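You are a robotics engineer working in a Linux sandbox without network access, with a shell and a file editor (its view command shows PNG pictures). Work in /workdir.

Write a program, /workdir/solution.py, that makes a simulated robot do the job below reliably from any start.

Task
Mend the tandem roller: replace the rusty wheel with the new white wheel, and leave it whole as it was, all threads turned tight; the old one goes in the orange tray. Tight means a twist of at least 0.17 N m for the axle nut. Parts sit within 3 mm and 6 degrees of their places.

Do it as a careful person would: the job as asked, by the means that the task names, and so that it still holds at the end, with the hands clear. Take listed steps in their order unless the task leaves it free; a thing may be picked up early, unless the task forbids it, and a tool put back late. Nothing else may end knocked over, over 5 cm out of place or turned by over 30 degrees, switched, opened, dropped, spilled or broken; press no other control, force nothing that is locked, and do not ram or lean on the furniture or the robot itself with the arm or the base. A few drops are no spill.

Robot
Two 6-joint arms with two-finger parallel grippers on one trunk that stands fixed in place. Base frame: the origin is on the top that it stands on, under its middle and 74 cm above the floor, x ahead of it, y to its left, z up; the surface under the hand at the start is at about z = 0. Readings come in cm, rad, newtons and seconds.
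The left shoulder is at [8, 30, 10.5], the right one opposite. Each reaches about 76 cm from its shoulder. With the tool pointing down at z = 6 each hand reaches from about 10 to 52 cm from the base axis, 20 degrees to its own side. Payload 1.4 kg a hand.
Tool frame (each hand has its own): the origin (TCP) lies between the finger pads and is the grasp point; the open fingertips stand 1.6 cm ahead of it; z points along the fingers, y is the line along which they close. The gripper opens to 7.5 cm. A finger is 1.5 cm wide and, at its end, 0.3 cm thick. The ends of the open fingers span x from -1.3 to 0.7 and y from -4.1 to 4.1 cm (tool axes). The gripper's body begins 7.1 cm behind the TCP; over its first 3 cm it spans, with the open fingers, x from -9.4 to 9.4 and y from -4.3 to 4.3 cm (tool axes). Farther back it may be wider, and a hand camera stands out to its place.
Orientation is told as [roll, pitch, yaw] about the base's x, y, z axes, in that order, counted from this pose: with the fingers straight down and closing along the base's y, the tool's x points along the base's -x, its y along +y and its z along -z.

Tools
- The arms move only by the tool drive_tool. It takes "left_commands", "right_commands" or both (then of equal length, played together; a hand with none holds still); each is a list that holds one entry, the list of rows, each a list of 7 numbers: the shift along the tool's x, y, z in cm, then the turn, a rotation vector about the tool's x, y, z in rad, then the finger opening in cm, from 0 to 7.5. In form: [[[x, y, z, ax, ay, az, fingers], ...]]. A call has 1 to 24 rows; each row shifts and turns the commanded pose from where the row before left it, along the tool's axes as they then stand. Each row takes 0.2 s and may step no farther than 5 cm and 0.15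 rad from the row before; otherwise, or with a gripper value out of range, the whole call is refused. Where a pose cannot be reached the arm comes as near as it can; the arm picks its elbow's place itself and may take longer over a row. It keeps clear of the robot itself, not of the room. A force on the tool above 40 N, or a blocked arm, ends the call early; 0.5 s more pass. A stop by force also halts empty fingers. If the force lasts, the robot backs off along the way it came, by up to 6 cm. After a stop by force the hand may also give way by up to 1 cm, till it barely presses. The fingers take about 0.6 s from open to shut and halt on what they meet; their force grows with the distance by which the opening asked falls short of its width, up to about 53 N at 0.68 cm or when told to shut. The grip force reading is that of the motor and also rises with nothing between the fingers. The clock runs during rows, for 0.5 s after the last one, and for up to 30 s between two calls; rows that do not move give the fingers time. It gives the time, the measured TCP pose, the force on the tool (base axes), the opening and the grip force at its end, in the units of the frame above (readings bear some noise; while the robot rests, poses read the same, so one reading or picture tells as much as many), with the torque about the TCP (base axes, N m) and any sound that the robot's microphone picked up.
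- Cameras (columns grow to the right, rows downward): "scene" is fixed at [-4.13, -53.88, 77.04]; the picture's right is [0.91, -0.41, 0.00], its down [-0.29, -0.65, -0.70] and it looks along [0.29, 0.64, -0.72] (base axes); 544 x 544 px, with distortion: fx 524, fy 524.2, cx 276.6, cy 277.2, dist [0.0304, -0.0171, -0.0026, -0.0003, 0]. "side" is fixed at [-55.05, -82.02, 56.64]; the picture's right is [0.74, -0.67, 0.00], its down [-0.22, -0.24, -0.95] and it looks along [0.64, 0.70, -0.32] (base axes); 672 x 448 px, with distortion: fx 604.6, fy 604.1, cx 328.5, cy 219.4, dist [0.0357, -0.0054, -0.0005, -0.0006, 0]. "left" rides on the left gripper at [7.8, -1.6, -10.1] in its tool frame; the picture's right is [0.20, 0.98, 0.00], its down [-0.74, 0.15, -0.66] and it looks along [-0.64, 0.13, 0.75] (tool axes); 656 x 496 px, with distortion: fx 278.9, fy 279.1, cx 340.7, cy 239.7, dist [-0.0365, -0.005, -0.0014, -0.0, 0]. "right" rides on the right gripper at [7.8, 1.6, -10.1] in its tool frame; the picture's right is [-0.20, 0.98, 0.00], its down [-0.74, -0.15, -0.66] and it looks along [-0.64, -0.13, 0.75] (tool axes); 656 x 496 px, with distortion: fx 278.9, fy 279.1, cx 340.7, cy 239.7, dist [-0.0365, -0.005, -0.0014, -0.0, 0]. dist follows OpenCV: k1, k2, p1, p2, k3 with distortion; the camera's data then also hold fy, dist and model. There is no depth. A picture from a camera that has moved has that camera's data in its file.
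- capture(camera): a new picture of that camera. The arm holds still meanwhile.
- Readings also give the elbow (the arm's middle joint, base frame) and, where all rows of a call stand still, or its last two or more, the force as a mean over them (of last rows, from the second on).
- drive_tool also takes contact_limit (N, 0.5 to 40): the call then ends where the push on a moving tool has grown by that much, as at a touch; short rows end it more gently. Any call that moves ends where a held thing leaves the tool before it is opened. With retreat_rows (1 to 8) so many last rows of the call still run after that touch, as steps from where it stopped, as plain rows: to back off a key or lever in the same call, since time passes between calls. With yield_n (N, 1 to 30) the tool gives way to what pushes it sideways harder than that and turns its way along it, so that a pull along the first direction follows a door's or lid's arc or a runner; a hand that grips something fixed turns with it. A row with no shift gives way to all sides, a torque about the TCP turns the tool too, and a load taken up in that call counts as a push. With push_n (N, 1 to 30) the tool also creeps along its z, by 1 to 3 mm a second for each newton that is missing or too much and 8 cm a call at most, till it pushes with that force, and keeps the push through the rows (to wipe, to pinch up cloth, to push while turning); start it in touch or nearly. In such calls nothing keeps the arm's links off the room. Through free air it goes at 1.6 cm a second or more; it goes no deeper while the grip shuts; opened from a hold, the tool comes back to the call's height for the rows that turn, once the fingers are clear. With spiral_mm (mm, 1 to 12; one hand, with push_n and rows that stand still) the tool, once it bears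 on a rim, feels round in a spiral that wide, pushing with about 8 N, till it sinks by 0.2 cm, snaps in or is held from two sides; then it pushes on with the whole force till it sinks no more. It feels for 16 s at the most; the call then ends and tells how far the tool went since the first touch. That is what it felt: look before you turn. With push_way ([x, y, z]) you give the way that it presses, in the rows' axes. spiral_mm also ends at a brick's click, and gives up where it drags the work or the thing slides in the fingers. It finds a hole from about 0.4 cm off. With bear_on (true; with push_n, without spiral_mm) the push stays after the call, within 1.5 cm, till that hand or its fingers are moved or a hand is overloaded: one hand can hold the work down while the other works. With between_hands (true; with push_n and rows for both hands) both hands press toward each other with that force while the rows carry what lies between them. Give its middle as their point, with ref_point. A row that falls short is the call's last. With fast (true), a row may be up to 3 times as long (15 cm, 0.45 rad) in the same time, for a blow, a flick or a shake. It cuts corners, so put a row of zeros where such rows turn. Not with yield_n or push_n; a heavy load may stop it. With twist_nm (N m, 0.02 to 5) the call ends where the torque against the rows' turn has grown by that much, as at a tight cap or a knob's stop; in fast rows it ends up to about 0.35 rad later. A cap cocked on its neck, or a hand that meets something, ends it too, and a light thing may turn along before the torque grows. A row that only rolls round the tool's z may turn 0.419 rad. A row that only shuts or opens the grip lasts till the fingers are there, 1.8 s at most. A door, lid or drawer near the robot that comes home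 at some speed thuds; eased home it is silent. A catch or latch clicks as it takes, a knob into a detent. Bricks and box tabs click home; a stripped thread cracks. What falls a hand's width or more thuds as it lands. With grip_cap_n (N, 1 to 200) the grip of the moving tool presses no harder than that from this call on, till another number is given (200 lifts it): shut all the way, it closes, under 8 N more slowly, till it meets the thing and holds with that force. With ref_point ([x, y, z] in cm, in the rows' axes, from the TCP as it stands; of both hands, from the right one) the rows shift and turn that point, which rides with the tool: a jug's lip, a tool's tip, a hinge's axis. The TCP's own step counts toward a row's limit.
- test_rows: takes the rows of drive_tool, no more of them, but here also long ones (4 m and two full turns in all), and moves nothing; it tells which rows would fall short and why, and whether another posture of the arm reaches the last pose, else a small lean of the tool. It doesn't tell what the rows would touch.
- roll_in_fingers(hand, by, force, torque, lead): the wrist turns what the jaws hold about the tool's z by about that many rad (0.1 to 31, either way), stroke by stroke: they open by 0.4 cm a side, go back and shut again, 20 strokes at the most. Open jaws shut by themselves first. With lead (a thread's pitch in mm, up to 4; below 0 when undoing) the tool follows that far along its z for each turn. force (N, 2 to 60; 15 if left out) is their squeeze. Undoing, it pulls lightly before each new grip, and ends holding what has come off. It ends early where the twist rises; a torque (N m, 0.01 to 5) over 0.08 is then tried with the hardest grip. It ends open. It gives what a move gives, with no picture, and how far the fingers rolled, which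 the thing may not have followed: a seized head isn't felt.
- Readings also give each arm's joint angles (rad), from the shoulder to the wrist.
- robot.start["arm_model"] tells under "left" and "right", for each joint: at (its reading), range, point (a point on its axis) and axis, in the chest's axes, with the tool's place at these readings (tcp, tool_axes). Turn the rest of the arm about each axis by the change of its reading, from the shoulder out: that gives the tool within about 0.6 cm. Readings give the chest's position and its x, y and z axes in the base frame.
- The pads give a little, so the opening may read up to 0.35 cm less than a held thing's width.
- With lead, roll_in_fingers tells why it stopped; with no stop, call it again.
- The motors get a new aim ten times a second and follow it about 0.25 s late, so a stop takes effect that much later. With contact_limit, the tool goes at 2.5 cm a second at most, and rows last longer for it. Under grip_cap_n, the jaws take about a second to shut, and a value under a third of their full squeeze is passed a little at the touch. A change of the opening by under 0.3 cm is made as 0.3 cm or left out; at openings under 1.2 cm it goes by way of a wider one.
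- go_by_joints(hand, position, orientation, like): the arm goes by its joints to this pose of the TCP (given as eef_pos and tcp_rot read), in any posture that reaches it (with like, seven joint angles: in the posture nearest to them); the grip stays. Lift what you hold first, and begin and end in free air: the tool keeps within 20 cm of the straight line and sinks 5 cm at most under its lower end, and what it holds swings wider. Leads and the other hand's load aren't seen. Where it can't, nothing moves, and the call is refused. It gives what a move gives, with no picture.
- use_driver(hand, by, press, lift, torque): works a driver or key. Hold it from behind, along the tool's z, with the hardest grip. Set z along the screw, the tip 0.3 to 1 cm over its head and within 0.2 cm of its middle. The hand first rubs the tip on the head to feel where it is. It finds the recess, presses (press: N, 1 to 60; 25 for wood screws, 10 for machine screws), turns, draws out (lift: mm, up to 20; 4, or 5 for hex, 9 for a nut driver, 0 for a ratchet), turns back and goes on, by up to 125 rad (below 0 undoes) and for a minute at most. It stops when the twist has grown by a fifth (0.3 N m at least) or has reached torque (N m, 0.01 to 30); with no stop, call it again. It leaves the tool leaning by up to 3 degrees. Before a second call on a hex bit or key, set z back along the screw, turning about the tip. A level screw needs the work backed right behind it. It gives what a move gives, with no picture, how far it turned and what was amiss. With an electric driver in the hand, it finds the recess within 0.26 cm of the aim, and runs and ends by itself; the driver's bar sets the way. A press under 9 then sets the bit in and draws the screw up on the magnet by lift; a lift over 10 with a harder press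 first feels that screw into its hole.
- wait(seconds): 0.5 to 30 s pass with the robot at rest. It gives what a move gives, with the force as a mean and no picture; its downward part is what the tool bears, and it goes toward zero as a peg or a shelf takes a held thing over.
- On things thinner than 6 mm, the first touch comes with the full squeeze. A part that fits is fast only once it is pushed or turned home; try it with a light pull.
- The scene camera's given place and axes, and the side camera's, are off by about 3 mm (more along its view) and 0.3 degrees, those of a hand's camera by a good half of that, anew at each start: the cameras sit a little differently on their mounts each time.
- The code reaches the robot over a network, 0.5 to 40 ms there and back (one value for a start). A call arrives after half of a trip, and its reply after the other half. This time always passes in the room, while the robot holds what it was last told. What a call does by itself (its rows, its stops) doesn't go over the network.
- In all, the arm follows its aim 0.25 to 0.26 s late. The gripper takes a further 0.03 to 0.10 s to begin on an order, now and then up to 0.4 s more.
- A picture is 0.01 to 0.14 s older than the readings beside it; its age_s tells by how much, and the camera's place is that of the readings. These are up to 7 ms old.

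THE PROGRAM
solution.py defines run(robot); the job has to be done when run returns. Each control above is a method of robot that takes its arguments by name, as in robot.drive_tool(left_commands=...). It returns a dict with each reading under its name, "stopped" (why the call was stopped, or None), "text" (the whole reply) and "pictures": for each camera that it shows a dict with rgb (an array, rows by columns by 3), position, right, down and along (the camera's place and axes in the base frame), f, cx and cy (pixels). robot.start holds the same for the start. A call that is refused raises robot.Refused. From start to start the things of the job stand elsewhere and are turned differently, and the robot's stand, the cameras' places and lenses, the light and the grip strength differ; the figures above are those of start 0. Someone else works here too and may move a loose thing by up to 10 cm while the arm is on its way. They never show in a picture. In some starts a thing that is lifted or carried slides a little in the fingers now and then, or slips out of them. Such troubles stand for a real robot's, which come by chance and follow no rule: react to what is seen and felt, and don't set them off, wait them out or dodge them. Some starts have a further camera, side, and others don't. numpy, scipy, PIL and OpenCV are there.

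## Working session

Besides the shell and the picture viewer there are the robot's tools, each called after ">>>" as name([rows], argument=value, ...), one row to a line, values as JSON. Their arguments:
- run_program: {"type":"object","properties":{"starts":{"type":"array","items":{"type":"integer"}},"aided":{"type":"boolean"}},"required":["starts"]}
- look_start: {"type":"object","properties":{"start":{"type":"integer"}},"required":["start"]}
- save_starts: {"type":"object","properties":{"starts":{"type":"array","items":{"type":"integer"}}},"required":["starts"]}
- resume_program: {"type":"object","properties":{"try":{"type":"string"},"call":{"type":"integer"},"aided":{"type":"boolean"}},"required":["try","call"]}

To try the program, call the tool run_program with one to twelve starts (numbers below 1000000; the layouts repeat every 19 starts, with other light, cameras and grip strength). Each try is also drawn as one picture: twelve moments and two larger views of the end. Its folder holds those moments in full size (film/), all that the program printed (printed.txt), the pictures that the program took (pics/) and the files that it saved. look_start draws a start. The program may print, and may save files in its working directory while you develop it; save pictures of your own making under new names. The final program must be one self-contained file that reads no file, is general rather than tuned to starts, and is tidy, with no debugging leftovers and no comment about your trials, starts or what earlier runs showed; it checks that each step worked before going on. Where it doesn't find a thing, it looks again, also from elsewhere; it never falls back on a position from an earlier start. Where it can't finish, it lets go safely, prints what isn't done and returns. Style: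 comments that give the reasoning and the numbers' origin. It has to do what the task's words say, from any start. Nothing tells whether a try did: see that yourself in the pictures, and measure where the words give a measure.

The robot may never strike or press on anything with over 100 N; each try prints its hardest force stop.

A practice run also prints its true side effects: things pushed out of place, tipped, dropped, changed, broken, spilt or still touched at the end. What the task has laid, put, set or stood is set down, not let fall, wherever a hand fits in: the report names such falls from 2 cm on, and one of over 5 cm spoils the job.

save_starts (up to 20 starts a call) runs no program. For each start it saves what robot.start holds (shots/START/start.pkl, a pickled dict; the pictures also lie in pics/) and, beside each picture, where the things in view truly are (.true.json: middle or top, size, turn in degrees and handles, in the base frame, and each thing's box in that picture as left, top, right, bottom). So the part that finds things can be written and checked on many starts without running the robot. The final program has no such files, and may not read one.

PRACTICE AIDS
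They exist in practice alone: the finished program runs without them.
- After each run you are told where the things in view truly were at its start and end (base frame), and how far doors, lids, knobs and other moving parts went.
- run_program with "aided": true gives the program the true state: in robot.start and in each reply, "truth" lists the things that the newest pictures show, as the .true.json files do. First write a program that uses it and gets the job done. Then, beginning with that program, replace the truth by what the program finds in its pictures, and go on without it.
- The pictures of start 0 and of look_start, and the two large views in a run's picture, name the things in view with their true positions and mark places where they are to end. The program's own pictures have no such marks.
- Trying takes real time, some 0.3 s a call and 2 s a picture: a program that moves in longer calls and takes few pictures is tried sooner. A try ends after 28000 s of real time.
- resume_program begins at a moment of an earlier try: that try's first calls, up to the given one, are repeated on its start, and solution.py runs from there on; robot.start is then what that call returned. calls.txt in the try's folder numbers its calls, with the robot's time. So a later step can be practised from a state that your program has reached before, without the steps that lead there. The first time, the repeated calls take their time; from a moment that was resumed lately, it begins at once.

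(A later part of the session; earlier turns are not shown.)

View /workdir/runs/049_start506/film.png

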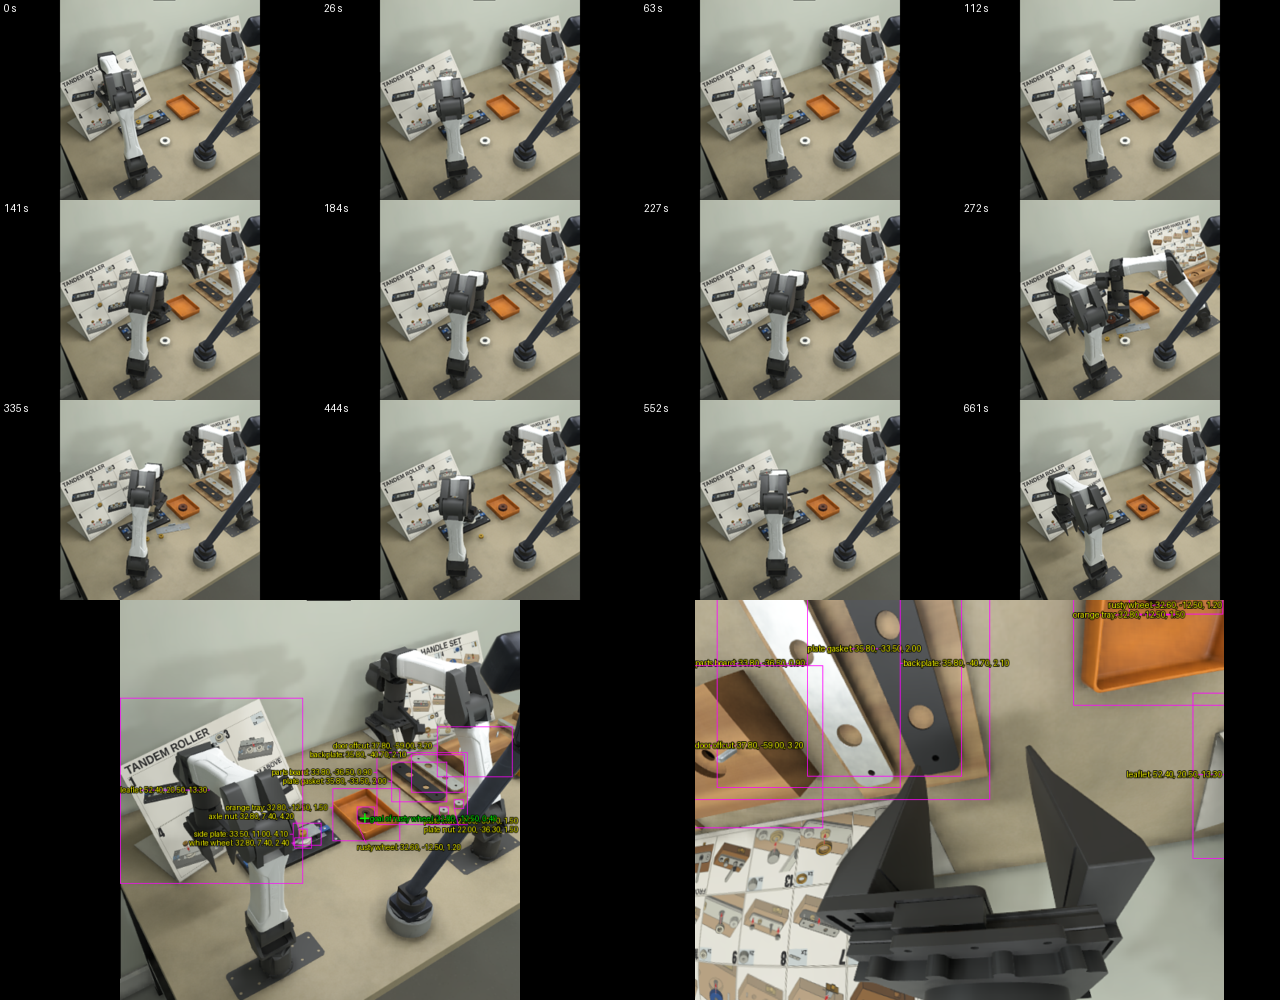

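```bash
cd /workdir && cp solution.py tmp/solution_049.py && rm -rf tmp/p_049 && cp -r src/p tmp/p_049 && sed -n 420,900p solution.py
```

```text
STUD_Y = 3.6  # the studs stand at y = -3.6 and 3.6 in the roller's frame
STUD_TOP = 4.55
WHEEL_SEAT, PLATE_SEAT, NUT_SEAT = 1.6, 3.3, 3.6  # heights of the mounted parts' undersides
THREAD_START = 4.2  # a loose nut sinks to here over the stud's plain tip
LEAD = 0.1  # M6


class Thing:
    pose = None
    lost = False  # it has fallen or gone, so pose is only a guess
    middle, tumbles = np.zeros(3), []  # the ways in which it may lie after a fall: (tilt, rise of its middle)
    round = False
    yard = 0.8  # width of the band round it that must look like its ground
    least = 0.35  # the score from which a sighting is worth a closer look
    proof = 22  # so many samples of its outline must lie on edges before it counts as fallen over


class Stand(Thing):
    """The robot's own trunk and the feet of its arms."""
    name, pose = "stand", Pose()
    solids = [Solid(radius=6.5, top=9), Solid(radius=4.5, top=99)] + [
        solid for y in (-30, 30) for solid in (Solid(5, y, (3.5, 10), top=0.6), Solid(6, y, radius=4.5, top=14))]


class Roller(Thing):
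    """The fixed part: black base, back plate with spacers and studs, blue clamps."""
    name, face, extent, least = "roller", 1.5, 13.5, 0.1
    base = Solid(0.5, 0, (5, 12.5), top=1.2)
    clamps = [Solid(0.7, y, (0.9, 1.5), top=2.4) for y in (-10.7, 10.7)]
    solids = [base, Solid(0.7, 0, (2.1, 10.2), top=1.5)] + clamps + [
        solid for side in (-1, 1) for solid in (Solid(0.7, side * 7.8, (2.1, 0.7), top=PLATE_SEAT),
                                                Solid(0, side * STUD_Y, radius=0.3, top=STUD_TOP))]
    flips = [Pose(), level((1.2, 0, 0), np.pi)]  # turned round, its outline comes to lie nearly on itself
    marks = [("dark", True, [base], -1.6, -0.2), ("blue", True, clamps, -9, 0)]

    def outline(self, eye):
        """Only edges that stay the same while the roller is taken apart."""
        clamps = [(np.array([-0.2, y - 1.49, 1.7]), np.array([1.58, y + 1.49, 1.95])) for y in (-10.72, 10.72)]
        mounted = [((-1.6, -8.7, 1.6), (3.0, 8.7, 3.7)), ((2.3, -1.8, 3.0), (3.0, 1.8, 5.0)),
                   ((-2.5, -6.1, 1.6), (2.5, 6.1, 3.3)), ((-1.3, -4.9, 3.6), (1.3, 4.9, 5.0))]
        back = box_outline((-1.39, -10.19, 1.4), (2.77, 10.19, 1.5), eye, -LIGHTER, 0.25)
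        grey = np.vstack([box_outline((-4.5, -12.49, 0.1), (5.43, 12.49, 1.13), eye, LIGHTER, 0.5),
                          back[np.abs(back[:, 1]) > 8.7]])
        grey = unhidden(grey, eye, [(low - (0.2, 0.2, 0.5), high + (0.2, 0.2, 0.1)) for low, high in clamps])
        return unhidden(np.vstack([grey] + [box_outline(*clamp, eye, -BLUER, 0.3) for clamp in clamps]), eye, mounted)

    def seat(self, side, height):
        return self.pose * Pose((0, side * STUD_Y, height))


class Tray(Thing):
    name, colour, face, extent, yard, floor = "orange tray", "orange", 1.5, 9.6, 3.0, 0.4
    solids = [Solid(half=(7.5, 6), top=floor)] + [
        solid for side in (-1, 1) for solid in (Solid(side * 7.25, 0, (0.25, 6), top=3),
                                                Solid(0, side * 5.75, (7.5, 0.25), top=3))]
    marks = [(colour, True, solids[:1], -3, -0.3)]

    def outline(self, eye):
        return box_outline((-7.5, -6.0, 0.0), (7.5, 6.0, 3.0), eye, GREYER, 0.5, 1.0)

    def seat(self):
        return level((*self.pose.p[:2], self.floor))

    def holds(self, pose):
        return self.pose is not None and self.solids[0].distance(self.pose.inv(pose.p)) < -2 and pose.p[2] < 1


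class Nut(Thing):
    """width is what the fingers close on, tips where their ends go, play how far they open beyond it."""
    name, colour, face, extent, round = "axle nut", "brass", 1.0, 1.2, True
    width, tips, play = 2.4, (0, 0, 0.3), 1.4
    pitch = 0.0  # of the hand that turns it
    solids = [Solid(radius=1.2, top=1.3)]
    marks = [(colour, True, solids, -9, -0.2)]
    middle, tumbles = Z * 0.85, [(0.45, 0.2), (np.pi / 2, 0.35), (2.35, 0.3), (np.pi, -0.4)]
    hull = np.vstack([circle((0, 0, z), r, ANYHOW, 12)[:, :3] for z, r in ((0, 0.7), (0.39, 1.2), (1.3, 1.2))])

    def outline(self, eye):
        """The knurl, midway between its crests and roots, stands on a narrow collar 0.4 cm high."""
        knurl, collar = (1.157, 0.39, 1.3), (0.7, 0.0, 0.39)
        hole = circle((0, 0, 1.3 * (eye[2] > 0)), 0.325, ANYHOW, 16)
        return np.vstack([off_cylinder(cylinder_outline(*knurl, eye, GREYER, 40), eye, *collar),
                          off_cylinder(cylinder_outline(*collar, eye, GREYER, 24), eye, 1.3, 0.35, 1.4),
                          hole[:16 * (abs(unit(eye)[2]) > 0.45)]])


class Wheel(Thing):
    face, extent, round = 1.6, 2.4, True
    width, tips, play = 4.8, (0, 0, 0.2), 1.5
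    solids = [Solid(radius=2.4, top=1.6)]
    middle, tumbles = Z * 0.8, [(0.3, 0.6), (0.7, 1.2), (np.pi / 2, 1.6)]
    proof = 44  # from the side its 48 samples make a mere box, most of which any two straight edges would fit
    hull = np.vstack([circle((0, 0, z), radius, ANYHOW, 16)[:, :3] for z, radius in ((0, 1.2), (0, 2.4), (1.6, 2.4))])

    def __init__(self, colour):
        self.name, self.colour = {"white": ("new white wheel", "grey"), "rust": ("rusty wheel", "rust")}[colour]
        self.marks = [(colour, True, self.solids, -1.1, -0.3), (colour, False, self.solids, -9, -1.45)]

    def outline(self, eye):
        """The face toward the eye, with its rim and the bearing's black seal; from the side, the other rim too."""
        near = 1.6 * (eye[2] > 0.8)
        squarely = abs(unit(eye)[2])
        rim, other = (circle((0, 0, z), 2.39, ANYHOW, 48) for z in (near, 1.6 - near))
        seal = np.vstack([circle((0, 0, near), 1.04, REDDER, 24), circle((0, 0, near), 0.76, -REDDER, 16)])
        ends = [cylinder_outline(2.39, z, z + 0.35, eye, ANYHOW, 0) for z in (0, 1.25)]  # of the two flanges
        side = [other[facing(other, eye)], *ends] * bool(squarely < 0.5)
        return broadside(np.vstack([rim, *side, seal[:40 * (squarely > 0.3)]]), eye)


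class Plate(Thing):
    """The side plate, held by its upright tab. Its origin is midway between its holes."""
    name, colour, face, extent = "side plate", "grey", 0.3, 9.0
    width, tips, play = 0.38, (2.61, 0, 0.5), 1.8
    solids = [Solid(0.7, 0, (2.1, 8.5), top=0.3), Solid(2.61, 0, (0.19, 1.7), top=1.6)]
    marks = [(colour, True, solids[:1], -9, -0.3)]
    middle, tumbles = X * 0.7, [(0.15, 0.3), (0.35, -0.3), (0.35, 0.7), (0.7, 1.2)]
    hull = grid(np.linspace(-1.4, 2.8, 4), np.linspace(-8.5, 8.5, 13)).reshape(-1, 3)

    def outline(self, eye):
        above = eye * Z + (0.7, 0, 0)  # from here only upper edges are seen
        face = np.vstack([box_outline((-1.4, -8.5, 0.3), (2.8, 8.5, 0.3), above, ANYHOW, 0.35, 0.5)]
                         + [circle((0, y, 0.3), 0.34, ANYHOW, 18) for y in (-STUD_Y, STUD_Y)])
        tab = (2.42, -1.7, 1.6), (2.8, 1.7, 1.6)
        return np.vstack([unhidden(face, eye, [((2.35, -1.8, 0.0), (2.9, 1.8, 1.7))]),
                          box_outline(*tab, above, ANYHOW, 0.3, 0.05)])


# ---------------------------------------------------------------------------------------- the arms

DOWN = np.diag([-1.0, 1.0, -1.0])  # the tool's axes at roll, pitch and yaw 0
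TIPS = 1.6  # the fingertips ahead of the TCP
# Friction holds each joint still until its aim is this far off (rad); measured as the lag of slow moves.
STICK = np.array([6.0, 18.0, 17.0, 9.5, 9.0, 10.0]) / 1000
# Points on one finger, a wedge with a flat front and a sloping back; y counts from its inner face.
FINGER = np.array([(0.56, 0, 1.6), (0.56, 0.35, 1.6), (-0.6, 0, 1.6), (-0.6, 0.35, 1.6), (-1.2, 0.45, 0.9),
                   (-1.9, 0.5, 0.1), (-2.6, 0.6, -0.7), (-3.4, 0.8, -1.6), (-4.2, 1.0, -2.5), (0.56, 0.55, 0.3),
                   (0.56, 0.8, -1.3), (0.56, 2.5, -6.2), (0.56, 2.5, -8), (0.56, 0.3, -8), (-4.6, 0.2, -6),
                   (-4.6, 2.5, -6)])
# The hand's underside farther back: the fingers' long heels, at any opening, the gripper's body and the camera.
BODY = np.array([(x, y, z) for y in np.linspace(-5.6, 5.6, 9) for x, z in (
    (-5.1, -3.0), (-6.3, -3.5), (-7.5, -3.9), (-8.8, -4.2), (-10.2, -4.4), (0, -7.1), (7.0, -8.2), (9.4, -8.2))])


def pointing_down(yaw, pitch=0.0):
    return turn(Z * yaw) @ turn(Y * pitch) @ DOWN


def fingers(width):
    return [(FINGER + Y * width / 2) * (1, side, 1) for side in (-1, 1)]


def finger_outline(width):
    """The dark fingers' edges as the hand's own camera sees them."""
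    rows = []
    for side in (-1, 1):
        def at(x, y, z):
            return x, side * (width / 2 + y), z
        rows += [line(at(0.56, 0.342, 1.2), at(0.563, 0.713, -0.9), side * Y, LIGHTER, 0.2),
                 line(at(0.59, 0.985, -1.8), at(0.597, 2.232, -4.8), side * Y, LIGHTER, 0.25),
                 line(at(-0.86, -0.011, 1.2), at(-4.178, 0.168, -2.5), -side * Y, LIGHTER, 0.35),
                 line(at(0.56, 0.08, 1.474), at(0.56, 0.2, 1.474), Z, LIGHTER, 0.04)]
    return np.vstack(rows)


class Arm:
    """Moves a hand to true poses.

    q are the motors' angles and aim the angles that they are told; the rows sent are the steps between
    the tool poses of successive aims. The true pose is that of q plus each joint's offset.
    """

    def __init__(self, robot, side):
        self.robot, self.side = robot, side
        model, chest = robot.start["arm_model"][side], np.array(robot.start["chest position"])
        self.used = [i for i, axis in enumerate(model["axis"]) if np.any(axis)]
        self.rest, self.limits, self.pivots, axes = (np.array(model[key])[self.used]
                                                     for key in ("at", "range", "point", "axis"))
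        self.pivots, self.axes = self.pivots + chest, unit(axes)
        u, _, vt = np.linalg.svd(np.array(model["tool_axes"]).T)
        self.tool = Pose(np.array(model["tcp"]) + chest, u @ vt)
        self.offsets, self.shift, self.trim, self.fixes = np.zeros(6), np.zeros(3), np.zeros(6), []
        self.bracket = (10, -2 * np.sign(self.pivots[0][1]), -10)  # the camera's far end in the hand
        self.mount, self.table = None, None  # the camera's pose in the hand, and how it sees the table
        self.part, self.held = None, None  # what the hand holds, and its pose in the hand
        self.opening = self.told = 7.5
        self.mishaps = []  # the goals of moves that ended badly
        self.read(robot.start)
        self.aim = self.q
        self.lag = np.array([-STICK, STICK])  # how far short of its aim each joint rests after going down, up
        self.home = self.goal = self.pose  # where it rests, and where it was last sent

    # The model.

    def chain(self, q):
        """The tool's pose at these angles, its Jacobian, and where the joints are."""
        link, pivots, axes = Pose(), [], []
        for pivot, axis, angle in zip(self.pivots, self.axes, q - self.rest):
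            pivots.append(link(pivot))
            axes.append(link.R @ axis)
            R = turn(axis * angle)
            link = link * Pose(pivot - R @ pivot, R)
        tool = link * self.tool
        return tool, np.vstack([np.cross(axes, tool.p - pivots).T, np.transpose(axes)]), pivots

    def solve(self, goal, q):
        for _ in range(25):
            tool, jacobian, _ = self.chain(q)
            gap = tool.gap(goal)
            if np.abs(gap).max() < 2e-4:
                return q
            step = np.linalg.lstsq(jacobian, gap, rcond=None)[0]
            q = q + step * min(1.0, 0.5 / np.abs(step).max())
        return None

    def bearing(self, point):
        return np.arctan2(*(point - self.pivots[0])[1::-1])

    def joints_for(self, goal):
        """The motors' angles, elbow up, that truly put the tool at goal, or None."""
        bearing = self.bearing(goal.p)
        seed = np.array([bearing * self.axes[0, 2], 0.5, 1.4, 1.25, 1.57,
                         wrap(goal.yaw - bearing) * np.sign(self.axes[5, 2])])
        q = self.solve(goal.moved(-self.trim[:3], -self.trim[3:]), seed)
        return None if q is None else q - self.offsets

    def spare(self, q):
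        return -1.0 if q is None else min((q - self.limits[:, 0]).min(), (self.limits[:, 1] - q).min())

    def room(self, goal):
        """How far the joint nearest to its end would be from it at goal; below 0 if out of reach.

        Fingers, wrist and camera must also keep off the arm's own foot and the trunk, by the distances at which
        the robot stops by itself, and off the other arm; there 30 cm count as one rad.
        """
        x, y, _ = goal([(0, 0, 0), (-4.4, 0, -13), self.bracket]).T
        foot = self.pivots[0]
        gaps = np.r_[np.hypot(x - foot[0], y - foot[1]) - (10, 12.5, 6), np.hypot(x, y) - (9, 10.5, 6),
                     x[0] - 5, (15, 19.5) + y[:2] * np.sign(foot[1])]
        return min(self.spare(self.joints_for(goal)), gaps.min() / 30)

    def posture(self, goal):
        """Like joints_for, but where the wrist cannot bend far enough the hand leans outward."""
        outward = turn(Z * self.bearing(goal.p)) @ -Y
        for least in (0.02, -0.05):  # the second round lets an arm that stands at a joint's end get away
            for lean in np.arange(0, 0.7, 0.03):
                q = self.joints_for(goal.moved(spin=lean * outward))
                if self.spare(q) > least:
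                    return q
        raise Trouble(f"the {self.side} hand cannot reach {goal.p.round()}")

    def read(self, reply):
        self.reply = reply
        self.read_pose = Pose(reply[self.side + "_eef_pos"],
                              Rotation.from_euler("xyz", reply[self.side + "_tcp_rot"]).as_matrix() @ DOWN)
        angles = np.array(reply[self.side + "_joint angles"])[self.used]
        q = self.solve(self.read_pose, angles)  # the pose is given with more digits than the angles
        self.q = angles if q is None else q
        self.width = reply[self.side + "_gripper_width"]
        self.torque = reply[self.side + "_wrist_torque"][2]

    @property
    def pose(self):
        return self.chain(self.q + self.offsets)[0].moved(self.trim[:3], self.trim[3:])

    def fix(self, true_pose):
        """Takes in a pose seen by the camera.

        The offsets (some 0.03 rad) and the roller's misplacement by the fixed camera (some 0.6 cm) are
        fitted to the last sightings; trim is the rest, mostly backlash, so that the newest holds exactly.
        """
        self.fixes = self.fixes[-24:] + [(self.q, true_pose)]
        weight = 1 / np.array([0.12] * 3 + [0.005] * 3)
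        prior = 1 / np.array([0.03] * 6 + [0.6, 0.6, 0.1])
        for _ in range(2):
            rows, gaps = [np.diag(prior)], [-prior * np.r_[self.offsets, self.shift]]
            for q, seen in self.fixes:
                tool, jacobian, _ = self.chain(q + self.offsets)
                rows.append(weight[:, None] * np.hstack([jacobian, np.eye(6, 3)]))
                gaps.append(weight * tool.moved(self.shift).gap(seen))
            step = np.linalg.lstsq(np.vstack(rows), np.concatenate(gaps), rcond=None)[0]
            self.offsets, self.shift = self.offsets + step[:6], self.shift + step[6:]
        self.trim = self.chain(self.q + self.offsets)[0].gap(true_pose)

    # Moving.

    def send(self, aims, free=True, **options):
        """Sets the fingers to self.opening, then plays the aims. Gives the reason of a stop, or None.

        Each free move tells the lag of the joints that slid, which changes with posture and load.
        """
        steps = [(np.clip(aim, self.limits[:, 0] + 0.01, self.limits[:, 1] - 0.01), self.opening) for aim in aims]
        if self.opening > self.told < self.width - 0.15:  # no more push before letting go, or the hand jumps
            steps = [(self.q, self.told), (self.q, self.opening)] + steps
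        elif self.opening != self.told or not steps:
            steps = [(self.aim, self.opening)] + steps
        rows, tool, before = [], self.chain(self.aim)[0], self.q
        for aim, opening in steps:
            step, tool = tool.inv * self.chain(aim)[0], self.chain(aim)[0]
            rows.append([round(float(value), 9) for value in (*step.p, *turn_vector(step.R), opening)])
        try:
            self.read(self.robot.drive_tool(**{self.side + "_commands": [rows]}, fast=True, **options))
        except self.robot.Refused as refusal:
            raise Trouble(f"a move of the {self.side} hand was refused: {refusal}") from None
        self.aim, self.told = steps[-1]
        stop, short = self.reply["stopped"], "out of reach" in self.reply["text"]
        if stop or short:
            self.anchor()
        elif free:
            for lag, way in zip(self.lag, (-1, 1)):
                share = (self.aim - self.q) / (way * STICK)
                slid = ((self.q - before) * way > 0.004) & (share > 0.3) & (share < 1.8)
                lag += 0.4 * slid * (self.aim - self.q - lag)
        if short:
            raise Trouble(f"a move of the {self.side} hand fell short")
        return stop

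    def anchor(self):
        """A stop of either hand leaves both aims unknown; a move by the joints to where the arm is sets its own."""
        position, orientation, like = (self.reply[self.side + key] for key in ("_eef_pos", "_tcp_rot", "_joint angles"))
        self.aim = self.q
        with suppress(self.robot.Refused):
            self.read(self.robot.go_by_joints(hand=self.side, position=position, orientation=orientation, like=like))

    def aims_along(self, poses):
        """Aims through the poses, each joint led by its friction in the way that it goes."""
        path = [self.q]
        for q in map(self.posture, poses):  # extra steps keep the rows short where the posture changes much
            path += list(np.linspace(path[-1], q, int(np.abs(q - path[-1]).max() / 0.33) + 2)[1:])
        aims, lead = [], np.clip(self.aim - self.q, *self.lag)
        for a, b in zip(path, path[1:]):
            lead = np.clip(lead + 6 * (b - a), *self.lag)
            aims.append(b + lead)
        return aims + aims[-1:]  # a last row at rest lets the arm catch up

    def between(self, here, goal, step):
        """Poses on the straight line, turning the way round that the last joint allows."""
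        change = self.posture(goal) - self.posture(here)
        swing = change[5] * np.sign(self.axes[5, 2]) + change[0] * self.axes[0, 2]
        lean = turn_vector(goal.R @ (turn(Z * swing) @ here.R).T)
        # 0.1 rad a row leaves room for the lead within the limit of 0.15.
        # A lean swings the fingers, which are 25 cm below the wrist.
        bend = np.linalg.norm(lean)
        n = int(max(np.linalg.norm(goal.p - here.p) / step, 25 * bend / step, (abs(swing) + bend) / 0.1)) + 1
        return [Pose(here.p + s * (goal.p - here.p), turn(s * lean) @ turn(s * swing * Z) @ here.R)
                for s in np.arange(1, n + 1) / n]

    def follow(self, poses, free=True):
        aims = self.aims_along(poses)
        for i in range(0, len(aims), 22):  # a call takes 24 rows, and the fingers may need two
            stop = self.send(aims[i:i + 22], free and i + 22 >= len(aims))
            if stop:
                raise Trouble(f"the {self.side} hand {stop}")

    def travel(self, goal, step=1.0, free=True):
        self.follow(self.between(self.pose, goal, step), free)

    def settle(self, goal, point=(0, 0, TIPS), within=(0.07, 0.12, 0.015, 0.03), tries=10):
        """Nudges the joints until that point of the hand is within (sideways, height, lean, twist) of goal.

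        A joint that breaks loose jumps by about a fifth of STICK, so each nudge moves as few as will do
        and leaves the others resting well inside their friction. Gives the miss in units of within.
        """
        allowed = np.array(within)[[0, 0, 1, 2, 2, 3]]
        boost = np.zeros(6)
        for attempt in range(tries + 1):
            here = self.pose
            gap = (here * Pose(point)).gap(goal * Pose(point)) / allowed
            miss = max(np.hypot(*gap[:2]), abs(gap[2]), np.hypot(*gap[3:5]), abs(gap[5]))
            if miss < 1 or attempt == tries or np.abs(gap * allowed / (1.5, 1.5, 1.5, 0.3, 0.3, 0.6)).max() > 1:
                return miss  # the last: too far off for a nudge
            jacobian = self.chain(self.q + self.offsets)[1]
            jacobian[:3] += np.cross(jacobian[3:].T, here.R @ point).T
            jacobian = jacobian / allowed[:, None]
            scatter = ((jacobian * STICK * 0.2) ** 2).sum(0) + 0.02
            choices = []
            for choice in range(1, 64):
                some, move = (choice >> np.arange(6)) & 1 > 0, np.zeros(6)
                move[some] = np.linalg.lstsq(jacobian[:, some], gap, rcond=None)[0]
                choices.append((((jacobian @ move - gap) ** 2).sum() + scatter[some].sum(), move))
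            move = min(choices, key=lambda pair: pair[0])[1]
            way, before = np.sign(move), self.q
            boost *= way * boost > 0
            resting = np.clip(self.aim - self.q, *(0.6 * self.lag))
            moving = move + 0.9 * np.where(way < 0, *self.lag) + boost
            if self.send([self.q + np.where(way == 0, resting, moving)]):
                return np.inf
            stuck = (self.q - before) * way < np.minimum(0.0015, 0.5 * np.abs(move))
            boost = np.where(stuck, boost + way * 0.12 * STICK, 0)

    def roll(self, start, centre, by, rise=0.0, pull=0.0, free=False, **options):
        """Swings the hand from the pose start round the upright through centre, rising as it goes.

        pull lifts the aim by so much more at the end. Gives the reason of a stop, or None.
        """
        n = int(abs(by) / 0.25) + 1  # a whole stroke then fits in one call
        poses = [Pose(centre + Z * s * rise, turn(Z * s * by)) * start.moved(-centre) for s in np.arange(1, n + 1) / n]
        aims = self.aims_along(poses + [poses[-1].moved(Z * pull)] * 2 * bool(pull))
        for k in range(n - 1):  # the wrist's motors trail the others' by about a third of a row
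            aims[k] = aims[k] + (aims[k + 1] - aims[k]) * (0, 0, 0, 0.3, 0.3, 0.3)
        return self.send(aims, free, **options)

    def grips(self, part):
        """The pads give by up to 0.35 cm, but by little on the thin tab."""
        return max(part.width - 0.4, part.width / 2) < self.width < part.width + 0.2

    def jaws(self, opening):
        self.opening = opening
        self.send([], free=False)

    # Looking.

    def links(self):
        """The arm as sets of points whose hulls hold it: links 7 cm thick, and the hand."""
        cube = np.vstack([grid(*[np.array([-3.5, 3.5])] * 2, z).reshape(-1, 3) for z in (-3.5, 3.5)])
        joints = self.chain(self.q + self.offsets)[2] + [self.pose(-9 * Z)]
        return [np.vstack([a + cube, b + cube]) for a, b in zip(joints, joints[1:])] + [
            self.pose(points) for points in (*fingers(self.width), np.vstack([BODY, BODY - 6 * Z]))]

    def capture(self):
        view = View(self.robot.capture(camera=self.side)["pictures"][self.side])
        if self.mount is None:
            # The camera sits some millimetres off its given place; the fingers in its picture tell how.
            given = self.read_pose.inv * view.pose
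            fit = Fit(view, lambda eye: finger_outline(self.width), lambda x: given.moved(x).inv,
                      [0.3] * 3, (10, 6, 4, 3, 2))
            self.mount = given.moved(fit.x) if fit.share > 0.5 else given
        view.pose = self.pose * self.mount
        for finger in fingers(self.width):
            view.blank(self.mount.inv(finger))
        view.free[int(view.pixels(self.mount.inv((0, 0, -5.0)))[1]):] = 0  # the gripper's body
        view.table = view.table_colour() if self.table is None else self.table
        return view


# ----------------------------------------------------------------------------------------- the job

CLEAR = 1.2  # hand and load pass this high over things: twice what the arm strays, yet a part that slips falls little
HEADINGS = np.arange(24) * np.pi / 12
PITCHES = (-0.74, 0.5)  # the most with the fingertips on the table: camera or heels are then 1 cm above it
TIGHT = 0.3  # N m beyond friction: the 0.17 asked with room for the reading's doubt; half of what the grip can pass


def hold(part, yaw, pitch):
    """The part's pose in a hand that has taken it at this yaw and pitch."""
    return (Pose(part.tips, pointing_down(yaw, pitch)) * Pose(-TIPS * Z)).inv


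def upright(part):
    """Level, or leaning no more than the hand can follow. Sideways, as for the plate, the hand is slimmer."""
    return part.pose.R[2, 2] > np.cos(0.65 if part.round else 0.95)


class Job:
    def __init__(self, robot):
        self.robot = robot
        self.arms = [Arm(robot, side) for side in ("left", "right")]
        self.busy = None  # the arm that is away from home
        self.roller, self.tray, self.plate = Roller(), Tray(), Plate()
        self.nuts = [Nut(), Nut()]
        self.kept, self.rusty, self.spare = Wheel("white"), Wheel("rust"), Wheel("white")
        self.things = [Stand(), self.roller, self.tray, self.plate, self.kept, self.rusty, self.spare] + self.nuts
        self.cameras = {name: picture["position"] for name, picture in robot.start["pictures"].items()}
        self.tables = {}  # the table's colour in each fixed camera
        self.rusty_side = None
        for arm in self.arms:  # at the start the open fingers stand out against the bare table
            arm.capture()

    # Keeping clear of things.

    def standing(self, skip=()):
        held = [arm.part for arm in self.arms]
        return [thing for thing in self.things if thing.pose is not None and thing not in [*skip, *held]]

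    def ground(self, points, margin, skip=()):
        """The height of whatever stands within margin of each point."""
        heights = np.zeros(points.shape[:-1])
        for thing in self.standing(skip):
            local = level(thing.pose.p, thing.pose.yaw).inv(points)
            for solid in thing.solids:
                top = thing.pose.p[2] + solid.top + (solid.radius + solid.half.max()) * np.sin(thing.pose.tilt)
```

```bash
cd /workdir && sed -n 900,1330p solution.py
```

```text
                top = thing.pose.p[2] + solid.top + (solid.radius + solid.half.max()) * np.sin(thing.pose.tilt)
                heights = np.where(solid.distance(local) < margin, np.maximum(heights, top), heights)
        return heights

    def safe_height(self, arm, pose, opening=None):
        """The TCP's height, no less than that of pose, at which hand and load are clear there, also while it opens."""
        hand = [finger for width in np.linspace(arm.opening, opening or arm.opening, 4) for finger in fingers(width)]
        points = pose(np.vstack([*hand, Z * TIPS, BODY] + ([arm.held(arm.part.hull)] if arm.part else [])))
        # The robot itself keeps clear of its own trunk and feet.
        return pose.p[2] + max(0.0, (self.ground(points, 1.0, self.things[:1]) + CLEAR - points[:, 2]).max())

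    def rise(self, arm, height):
        """Straight up. Friction and the load may hold the arm back, so it goes again till it is there."""
        start = arm.pose
        for extra in (0.0, 0.3, 0.6):
            if arm.pose.p[2] < height - 0.3:
                arm.travel(start.moved(Z * (height + extra - start.p[2])))
        if arm.pose.p[2] < height - 0.6:
            raise Trouble(f"the {arm.side} hand is held down")

    def go(self, arm, goal, opening=None):
        """Straight up till clear, then over whatever is in the way to the lowest clear pose above goal."""
        if self.busy is not arm:
            self.park()
            arm.anchor()
        self.busy, arm.goal = arm, goal
        self.rise(arm, self.safe_height(arm, arm.pose, opening))
        arm.opening = opening or arm.opening
        goal = goal.moved(Z * (self.safe_height(arm, goal) - goal.p[2]))
        poses = [arm.pose] + arm.between(arm.pose, goal, 2.0)
        if poses[0].apart(goal) > 1:  # ramps, not steps: the lagging arm cuts corners
            needs = np.array([self.safe_height(arm, pose) for pose in poses])
            if arm.part is None and poses[0].apart(goal) > 4:  # over the tray's rim, in case it has been moved
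                needs = np.maximum(needs, 3 + CLEAR + TIPS)
            heights = [(needs - 0.5 * np.array([pose.apart(other) for other in poses])).max() for pose in poses]
            self.rise(arm, heights[0] - 0.3)
            poses = [pose.moved(Z * (height - pose.p[2])) for pose, height in zip(poses, heights)]
            poses += arm.between(poses[-1], goal, 1.0)
        arm.follow(poses[1:])

    def park(self):
        if self.busy:
            self.go(self.busy, self.busy.home)
            self.busy = None

    # Looking.

    def overview(self, camera="scene"):
        view = View(self.robot.capture(camera=camera)["pictures"][camera])
        for points in self.arms[0].links() + self.arms[1].links():
            view.blank(view.pose.inv(points), 1)
        view.table = self.tables.setdefault(camera, view.table_colour())
        return view

    def look(self, arm):
        """A picture from the hand; if the roller is in it, the arm's model is corrected by it."""
        view = arm.capture()
        free = view.free.copy()
        if arm.part:
            view.blank(arm.mount.inv(arm.held(arm.part.hull)))
        # Till a few sightings have settled the model, a new posture may put the camera far off.
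        for lost in [False] * bool(arm.fixes) + [True] * (len(arm.fixes) < 5):
            fit = fit_camera(view, self.roller, lost)
            if fit.share > (0.7 if lost else 0.6) and fit.count >= (60 if lost else 30):
                arm.fix(fit.pose * arm.mount.inv)
                view.pose, arm.table = fit.pose, view.table
                break
        view.free = free
        return view

    def nearest_arm(self, point):
        return min(self.arms, key=lambda arm: np.linalg.norm(arm.pivots[0] - point) - 3 * (arm is self.busy))

    def vantage(self, arm, point, height, twist=0.0, short=3.0):
        """A pose short of point from which the hand's camera, which looks ahead, sees it; within easy reach."""
        bearing = np.clip(arm.bearing(point), -1.25, 1.25)  # farther round, the hand would meet the trunk
        out = np.clip(np.hypot(*(point - arm.pivots[0])[:2]) - short, 21, 38)
        return Pose(arm.pivots[0] * (1, 1, 0) + turn(Z * bearing) @ (out, 0, height), pointing_down(bearing + twist))

    def gauge(self, arm):
        """An arm's first look at the roller, from well above, since till then it may be 2 cm off."""
        for twist in (0, 0.6, -0.6):
            if not arm.fixes:
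                self.go(arm, self.vantage(arm, self.roller.pose.p, 10, twist))
                self.look(arm)
        if not arm.fixes:
            raise Trouble(f"the {arm.side} camera does not find the roller")

    def lookouts(self):
        """Pictures of the table from ever more places. An arm that swings also uncovers what it hid."""
        yield self.overview()
        if self.busy:
            self.park()
            yield self.overview()
        if "side" in self.cameras:
            yield self.overview("side")
        for arm in sorted(self.arms, key=lambda arm: np.linalg.norm(arm.pivots[0] - self.cameras["scene"])):
            for inward in (0.7, 1.25, 0.15, -0.4):
                ahead = turn(-Z * inward * np.sign(arm.pivots[0][1])) @ X * 24
                self.go(arm, self.vantage(arm, arm.pivots[0] + ahead, 14), 7.5)
                yield self.look(arm) if self.roller.pose else arm.capture()
                yield self.overview()

    def beyond(self, points):
        """How far points lie behind the studs. The leaflet, with pictures of the parts, may stand from 8 cm on."""
        return points[..., 0] - self.roller.pose.p[0]

    def is_twin(self, thing, pose, within, sight=Z):
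        """Tells if another thing of the same kind is known to be about there, as seen along sight."""
        return any(np.linalg.norm(np.cross(other.pose(other.middle) - pose(thing.middle), unit(sight))) < within
                   for other in self.standing([thing]) if other.name == thing.name)

    def leads(self, view, thing, heights=(0.0, 1.4, 3.4)):
        """Sightings of the thing, on the table or on the roller's levels, that are not a known twin of it.

        Another job's parts lie on a board past the tray, from 35 cm beside the roller on.
        """
        leads = []
        for height in heights[:1 if thing is self.tray else 3]:
            for pose in sightings(view, thing, height):
                under = np.zeros(1) if thing is self.tray else self.ground(pose(thing.hull), 0.0, [thing])
                lowest = under.min() if thing.lost else under.max()  # a fallen thing may lean on something
                if (lowest - 1 < height < under.max() + 1 and self.beyond(pose.p) < 14
                        and abs(pose.p[1] - self.roller.pose.p[1]) < 35
                        and all(solid.distance(pose.p) > 1 for solid in Stand.solids)
                        and not self.is_twin(thing, pose, 1.4 * thing.extent)):
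                    leads.append(pose)
        return leads

    def clearance(self, part, pose):
        """How far the part at pose is above what would bear it. A loose thing may lie over it as well as under it."""
        points, loose = pose(part.hull), [self.plate, self.kept, self.rusty, self.spare] + self.nuts
        return np.clip(0, *((points[:, 2] - self.ground(points, 0.0, skip)).min() for skip in ([part], loose)))

    def could_rest(self, part, pose):
        """It must lie on something, and at a slant only where that is uneven."""
        uneven = np.ptp(self.ground(pose(part.hull), 0.4, [part])) > 0
        return abs(self.clearance(part, pose)) < 0.8 and (uneven or np.sin(2 * pose.tilt) < 0.35)

    def recognise(self, view, thing, guesses, fallen=False):
        """The best fit of the thing near one of the guesses in a hand's picture, or None."""
        reaches = (30, 20, 12, 8, 4, 3, 2) if thing is self.tray else (10, 6, 4, 3, 2, 2)
        spread = (1.0, 1.0, 0.5, 0.25, 0.25, 0.25) if fallen else (1.0, 1.0, 0.3, 0.03, 0.03, 0.1)
        fits = [fit_thing(view, thing, guess, spread, reaches=reaches) for guess in guesses]
        return best_of(fit for fit in fits if fit.share > 0.6 and fit.count >= (thing.proof if fallen else 22)
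                       and likeness(view, thing, fit.pose) > (0.15 if fallen else 0.4)  # on edge it mirrors the table
                       and (thing.round or unit(fit.pose.inv(view.pose.p))[2] > 0.3)  # a mere line fits anywhere
                       and not self.is_twin(thing, fit.pose, 1.0, view.pose.p - fit.pose(thing.middle))
                       and (not fallen or self.could_rest(thing, fit.pose)))

    def pinpoint(self, view, thing):
        """Updates the thing's pose from a hand's picture, also if it has moved or fallen over. Tells if it is there."""
        best = self.recognise(view, thing, [thing.pose], thing.pose.tilt > 0.1)
        if best is None or best.share < 0.85 or thing.lost:
            guesses = [level(thing.pose(thing.middle), thing.pose.yaw) * Pose(-thing.middle)]
            guesses += sorted(self.leads(view, thing), key=thing.pose.apart)[:4]
            slides = [0.0]
            if thing is self.plate:  # from afar it looks the same turned round or slid, and merges with the wheels
                guesses += [guess * level((1.4, 0, 0), np.pi) for guess in guesses] + [self.roller.seat(0, PLATE_SEAT)]
                slides = np.linspace(-1.5, 1.5, 7)
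            best = best_of([best, self.recognise(view, thing, [g * Pose(Y * y) for g in guesses for y in slides])])
            if best is None or best.share < (0.9 if thing.lost else 0.75):
                poses = [pose for guess in guesses for pose in tumbles(view, thing, guess)]
                fallen = self.recognise(view, thing, poses, fallen=True)
                if fallen and fallen.share > max(0.65, best.share + 5 / best.count if best else 0):  # five edges more
                    best = fallen
        if best is None:
            return False
        pose = best.pose
        if pose.R[2, 2] < 0 and isinstance(thing, Wheel):  # both its faces are alike
            pose = pose * Pose(2 * thing.middle, turn(X * np.pi))
        thing.pose, thing.lost = level(pose.p, pose.yaw), False
        if pose.R[2, 2] < np.cos(0.1):  # its size tells its distance poorly, but it must rest on something
            sight = (view.pose.p - pose.p) / (view.pose.p - pose.p)[2]
            thing.pose = pose.moved(-sight * np.clip(self.clearance(thing, pose), -0.5, 0.5))
        return True

    def inspect(self, thing):
        """Pinpoints the thing from a distance, at need from a second side; the hand stays short of the leaflet."""
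        arm = self.nearest_arm(thing.pose.p)
        self.gauge(arm)
        for twist in (0.0, 0.6)[:1 + thing.lost]:
            self.go(arm, self.vantage(arm, thing.pose.p, 9, twist, max(3.0, self.beyond(thing.pose.p))), 7.5)
            view = self.look(arm)
            if self.pinpoint(view, thing):
                self.trace_knocks(view, thing)
                return True
        return False

    def trace_knocks(self, view, thing):
        """A loose part has been knocked away if the thing now lies flat in its place, so it is looked for anew."""
        for other in self.standing([thing]):
            if (other in (self.spare, *self.nuts) and max(thing.pose.p[2], other.pose.p[2], 5 * thing.pose.tilt) < 0.5
                    and thing.solids[0].distance(thing.pose.inv(other.pose.p)) < other.extent):
                other.lost = True
                if not self.pinpoint(view, other):
                    other.pose = None

    def search(self, thing, confirm):
        """Tries where the thing was last seen, then each sighting in ever more pictures, till confirm holds."""
        found, last, tried = thing.pose is not None and confirm(), thing.pose, []
        for view in () if found else self.lookouts():
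            for thing.lost in (False, True):
                leads = self.leads(view, thing)
                for lead in (sorted(leads, key=last.apart) if last else leads)[:3]:
                    if all(lead.apart(other) > 2.5 for other in tried):
                        thing.pose, thing.lost = lead, True
                        tried.append(lead)
                        found = confirm()
                        if found:
                            return found
        if not found:
            thing.pose = None
            raise Trouble(f"the {thing.name} is not to be found")
        return found

    # Choosing how to hold a part and where to put it.

    def merit(self, arm, part, tool, lift=1.0, shut=False):
        """How well the arm can have its open hand round the part at tool and that much higher; 0 or less if not."""
        twist = abs(wrap(tool.yaw - arm.bearing(tool.p)))
        if twist > 2.1:
            return -1.0
        points = tool(np.vstack([*fingers(0 if shut else part.width + part.play), BODY]))
        gaps = sum((self.ground(points, margin, [part]) < points[:, 2] + 0.15).all() for margin in (0.15, 0.5, 1.0))
        room = min(arm.room(tool), arm.room(tool.moved(Z * lift)), 0.2) - 0.04 if gaps else -1.0
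        mishaps = sum(tool.apart(other) < 3 and abs(wrap(tool.yaw - other.yaw)) < 0.7 for other in arm.mishaps)
        overhang = max(0.0, (self.beyond(points) - points[:, 2] / 2).max() - 8)  # the leaflet leans back by 1 in 2
        swing = abs(wrap(tool.yaw - arm.goal.yaw)) * (tool.apart(arm.goal) < 3)  # on the spot there may be no room
        # Fingers that do not close level would graze a leaning part on their way down.
        ease = 0.5 ** mishaps * 0.9 ** overhang * 0.75 ** swing * (1 - abs(tool.R[2, 1])) ** 2
        return (room + 0.05 * gaps - 0.02 * twist) * ease if room > 0 else room

    def best_hold(self, arm, part, held, pose):
        """(merit, tool pose): the best way for the arm to have the part at pose."""
        # The part must go straight up and down past a stud or the tray's rim.
        lift = STUD_TOP + 1.0 - pose.p[2] if self.on_stud(part, pose) or self.tray.holds(pose) else 1.0
        tools = [pose * level((0, 0, 0), spin) * held.inv for spin in (HEADINGS if part.round else [0])]
        return max(((self.merit(arm, part, tool, lift), tool) for tool in tools), key=lambda option: option[0])

    def on_stud(self, part, pose):
        hole = pose(Y * STUD_Y) if part is self.plate else pose.p
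        return any(np.hypot(*(self.roller.seat(side, 0).p - hole)[:2]) < 0.5 for side in (-1, 1))

    def plan(self, part, places):
        """(arm, held): a hand and a hold that serve at all the places, or None. Upright holds come first."""
        options = []
        for pitch in (0, -0.25, 0.25):
            for yaw in [0] if part.round else [-np.pi / 2, np.pi / 2]:
                held = hold(part, yaw, pitch)
                for arm in self.arms:
                    merit = min(self.best_hold(arm, part, held, place)[0] for place in places)
                    if merit > 0:
                        options.append((merit + 0.04 * (arm is self.busy) - 0.2 * abs(pitch), arm, held))
            if any(option[0] > 0.1 for option in options):
                break
        return max(options, key=lambda option: option[0])[1:] if options else None

    def free_spot(self, part, usable):
        """The nearest usable place for the part where fresh pictures show bare table all round it."""
        views = [self.overview()] + ([self.look(self.busy)] if self.busy and self.busy.fixes else [])
        bare = np.any([seen & masks["table"] for masks, seen in (view.colours(TABLE) for view in views)], 0)
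        bare = cv2.medianBlur(bare.astype(np.uint8), 5)
        empty = self.ground(TABLE, 0.5, [part]) == 0
        places = [p for p in TABLE[::6, ::6][empty[::6, ::6]]
                  if np.hypot(*p[:2]) > 14 and all(np.hypot(*(p - arm.pivots[0])[:2]) > 18 for arm in self.arms)]
        spots = [level(p, self.roller.pose.yaw + yaw) for yaw in ([0] if part.round else [0, -1, 1]) for p in places]
        spots = sorted((spot for spot in spots if self.beyond(spot(part.hull)).max() < 4.5),
                       key=lambda spot: part.pose.apart(spot) + 12 * abs(spot.yaw - self.roller.pose.yaw))
        for mask in (empty * bare, empty):  # if the arms hide too much, what is known of the table must do
            space = cv2.distanceTransform(np.pad(mask.astype(np.uint8), 1), cv2.DIST_L2, 5)[1:-1, 1:-1] * STEP
            for spot in spots:
                cells = (spot(part.hull) - TABLE[0, 0])[None, :, 1::-1] / STEP
                if View.sample(space, cells).min() > 2.2 and usable(spot):
                    return spot
        raise Trouble(f"there is no free place for the {part.name}")

    # Picking and placing.

    def approach(self, part, target):
        """Brings a hand over the part and sees it there. Gives (arm, held), or None if it is not there."""
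        for attempt in range(6):
            lost = part.lost
            if (lost or (not attempt and self.beyond(part.pose.p) > 5)) and not self.inspect(part):
                return None  # so far back it may have been the leaflet's picture
            before, steep = part.pose, not upright(part)
            stance = level(before(part.middle)) if steep else before
            plan = (target and self.plan(part, [stance, target])) or self.plan(part, [stance])
            if plan is None or (steep and not part.round):
                part.lost = True
                if attempt:  # a fresh look has not told otherwise
                    self.drag_clear(part)
                continue
            arm, held = plan
            self.gauge(arm)
            self.go(arm, self.best_hold(arm, part, held, stance)[1], part.width + part.play)
            part.lost = lost  # a lean shows best from close by
            if not self.pinpoint(self.look(arm), part):
                arm.mishaps.append(arm.goal)
                return None
            same = before.apart(part.pose) < 0.8 and (part.round or abs(wrap(before.yaw - part.pose.yaw)) < 0.1)
            if same and (self.best_hold(arm, part, held, part.pose)[0] > 0 if upright(part) else steep):
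                return plan
        return None

    def reach_for(self, part, tools, shut=False):
        """Brings a hand down to the best of the tool poses. Gives the arm, or None if there is no room."""
        merit, arm, tool = max(((self.merit(arm, part, tool, shut=shut), arm, tool)
                                for tool in tools for arm in self.arms), key=lambda option: option[0])
        if merit < 0.03:  # also the best after three mishaps there
            return None
        self.gauge(arm)
        self.go(arm, tool, 0.1 if shut else part.width + part.play)
        self.look(arm)
        self.lower_onto(arm, tool)
        return arm

    def drag_clear(self, part):
        """Drags a part that the fingers do not fit round toward the open table, their shut tips pressed on it.

        One that stands on edge is drawn sideways, so that it tips over and does not roll away.
        """
        axis, solid = part.pose.R[:, 2], part.solids[0]
        ways = [way for way in (turn(Z * yaw) @ X for yaw in HEADINGS) if part.pose.tilt < 1.2 or abs(way @ axis) > 0.9]
        way = min(ways, key=lambda way: self.ground(part.pose(part.hull) + 2 * way, 1.5, [part]).sum())
        face = (solid.top * (axis[2] > 0) - part.middle[2]) / axis[2]  # straight up from its middle to a face
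        top = part.pose(part.middle) + Z * min(face, (solid.radius + solid.half.min()) / np.sin(part.pose.tilt + 1e-6))
        tools = [Pose(top + Z * (TIPS + 0.3), pointing_down(yaw)) for yaw in HEADINGS]
        arm = self.reach_for(part, tools, shut=True) or self.reach_for(
            part, [tool.moved(0.6 * way) for tool in tools], shut=True)
        if arm is None:
            raise Trouble(f"no hand gets at the {part.name} as it lies")
        pressed = arm.goal.moved(-0.7 * Z)  # 0.4 cm too deep: about 8 N
        arm.travel(pressed, 0.25, free=False)
        arm.follow(arm.between(pressed, pressed.moved(2.5 * way), 0.3), free=False)
        part.pose, part.lost = part.pose.moved(1.3 * way), True  # the soft arm gives by about half
        self.rise(arm, self.safe_height(arm, arm.pose))

    def take(self, part, target):
        for _ in range(5):
            arm, held = self.search(part, lambda: self.approach(part, target))
            if upright(part):
                tool = self.best_hold(arm, part, held, part.pose)[1]
                self.lower_onto(arm, tool, Z if part.round else part.pose.R[:, 2])
                arm.jaws(max(0, part.width - 1))  # 0.7 short of the width gives the full squeeze
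                self.lift(arm, part, held)
                return arm
            self.roll_over(part)
        raise Trouble(f"the {part.name} does not come upright")

    def roll_over(self, part):
        """Turns a round part that stands on edge or on its head toward upright.

        It is taken across its level diameter and set down with the hand pitched, past the angle from which it
        tips over by itself. From its head that takes a pitch each way, and gets it only as far as its edge.
        """
        middle, axis = part.pose(part.middle), part.pose.R[:, 2]
        tips = middle + Z * max(-0.4, self.ground(middle, 0.0, [part]) + 0.3 - middle[2])
        ways = [(np.arctan2(axis[1], axis[0]) + half, 0) for half in (0, np.pi)]
        if axis[2] < -0.8:  # on the roller there is no room to pitch, so from there it only gets to the table
            ways = [(yaw, pitch) for yaw in HEADINGS for pitch in (PITCHES if tips[2] < 1 else [0])]
        # Pitched fingers must have their lowest corners at its middle, or it shoots out of them.
        arm = self.reach_for(part, [Pose(tips, pointing_down(yaw, pitch)) * Pose((0.56 * np.sign(pitch), 0, -TIPS))
                                    for yaw, pitch in ways])
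        if arm is None:
            return self.drag_clear(part)
        arm.jaws(part.width - 1)
        arm.part, arm.held = part, arm.pose.inv * part.pose
        self.check_grip(arm)
        rightness, pitch = max(((pointing_down(0, pitch) @ arm.held.R)[2, 2], pitch) for pitch in PITCHES)
        pitch *= rightness > -0.5  # else it would only drop back on its head

        def landing(spot):
            poses = [Pose(spot.p, pointing_down(yaw, pitch) @ arm.held.R) * Pose(-part.middle) for yaw in HEADINGS]
            tools = [pose.moved(-Z * pose(part.hull)[:, 2].min()) * arm.held.inv for pose in poses]
            return max(((self.merit(arm, part, tool, 3.0), tool) for tool in tools), key=lambda option: option[0])

        tool = landing(self.free_spot(part, lambda spot: landing(spot)[0] > 0.2))[1]
        self.go(arm, tool)
        arm.travel(tool.moved(-0.1 * Z), 0.5, free=False)
        self.let_go(arm)
        part.lost = True

    def lower_onto(self, arm, tool, axis=Z):
        """Brings the open hand down along the axis to the pose tool."""
        over = tool.moved(axis / axis[2] * (arm.pose.p[2] - tool.p[2]))
        if arm.pose.apart(over) > 0.25 or abs(wrap(arm.pose.yaw - tool.yaw)) > 0.1:
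            arm.travel(over)
        arm.travel(tool, 0.7)
        if arm.pose.p[2] > tool.p[2] + 0.7 or arm.settle(tool, within=(0.2, 0.12, 0.025, 0.05), tries=6) > 3:
            raise Trouble("the fingers met something on their way down")

    def lift(self, arm, part, held):
        """Raises the part just gripped till a picture shows it clear of all that is round it."""
        lay = arm.pose.inv(part.pose(part.tips))  # the pads centre and square it; along them it stays as it lay
        arm.part, arm.held = part, held.moved((lay - held(part.tips)) * (1, 0, 1))
        self.check_grip(arm)
        for _ in range(3):
            self.rise(arm, self.safe_height(arm, arm.pose))
            self.measure(arm)
            if self.safe_height(arm, arm.pose) < arm.pose.p[2] + CLEAR / 2:
                return
        raise Trouble(f"the {part.name} does not come up with the hand")

    def check_grip(self, arm):
        if not arm.grips(arm.part):
            raise Trouble(f"the {arm.part.name} is not between the fingers")

    def measure(self, arm):
        """Looks how the part sits in the fingers now. It can slide along the pads and swivel between them."""
        self.check_grip(arm)
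        view, part = self.look(arm), arm.part
        if part.round:
            view.free = view.whole  # these hide the fingers, not the other way round
        tool = arm.pose
        slips = [(0, 0, 0), (0, 0.5, 0), (0, -0.4, 0), (0, 0, 0.3), (0, 0, -0.3), (0, 0.5, 0.3), (0, 0.5, -0.3)]
        if part is self.plate:  # its long edges fit well even where it is off by a hole's width
            slips += [(-0.7, 0, 0), (0.7, 0, 0)]
        fits = []
        for along, out, swivel in slips:
            guess = tool * Pose((along, 0, TIPS + out), turn(Y * swivel)) * Pose(-Z * TIPS) * arm.held
            fits.append(fit_thing(view, part, guess, (0.3, 0.05, 0.3, 0.01, 0.1, 0.01), tool.R))
            if fits[-1].share > (0.75 if part.round else 0.9):
                break
        fit = max(fits, key=lambda fit: fit.share)
        if fit.share < 0.55:
            raise Trouble(f"the {part.name} does not sit in the fingers as it should")
        arm.held, part.pose = tool.inv * fit.pose, fit.pose

    def carry(self, arm, target):
        """Takes the held part to just above target; gives target turned as the hand will set it down."""
```

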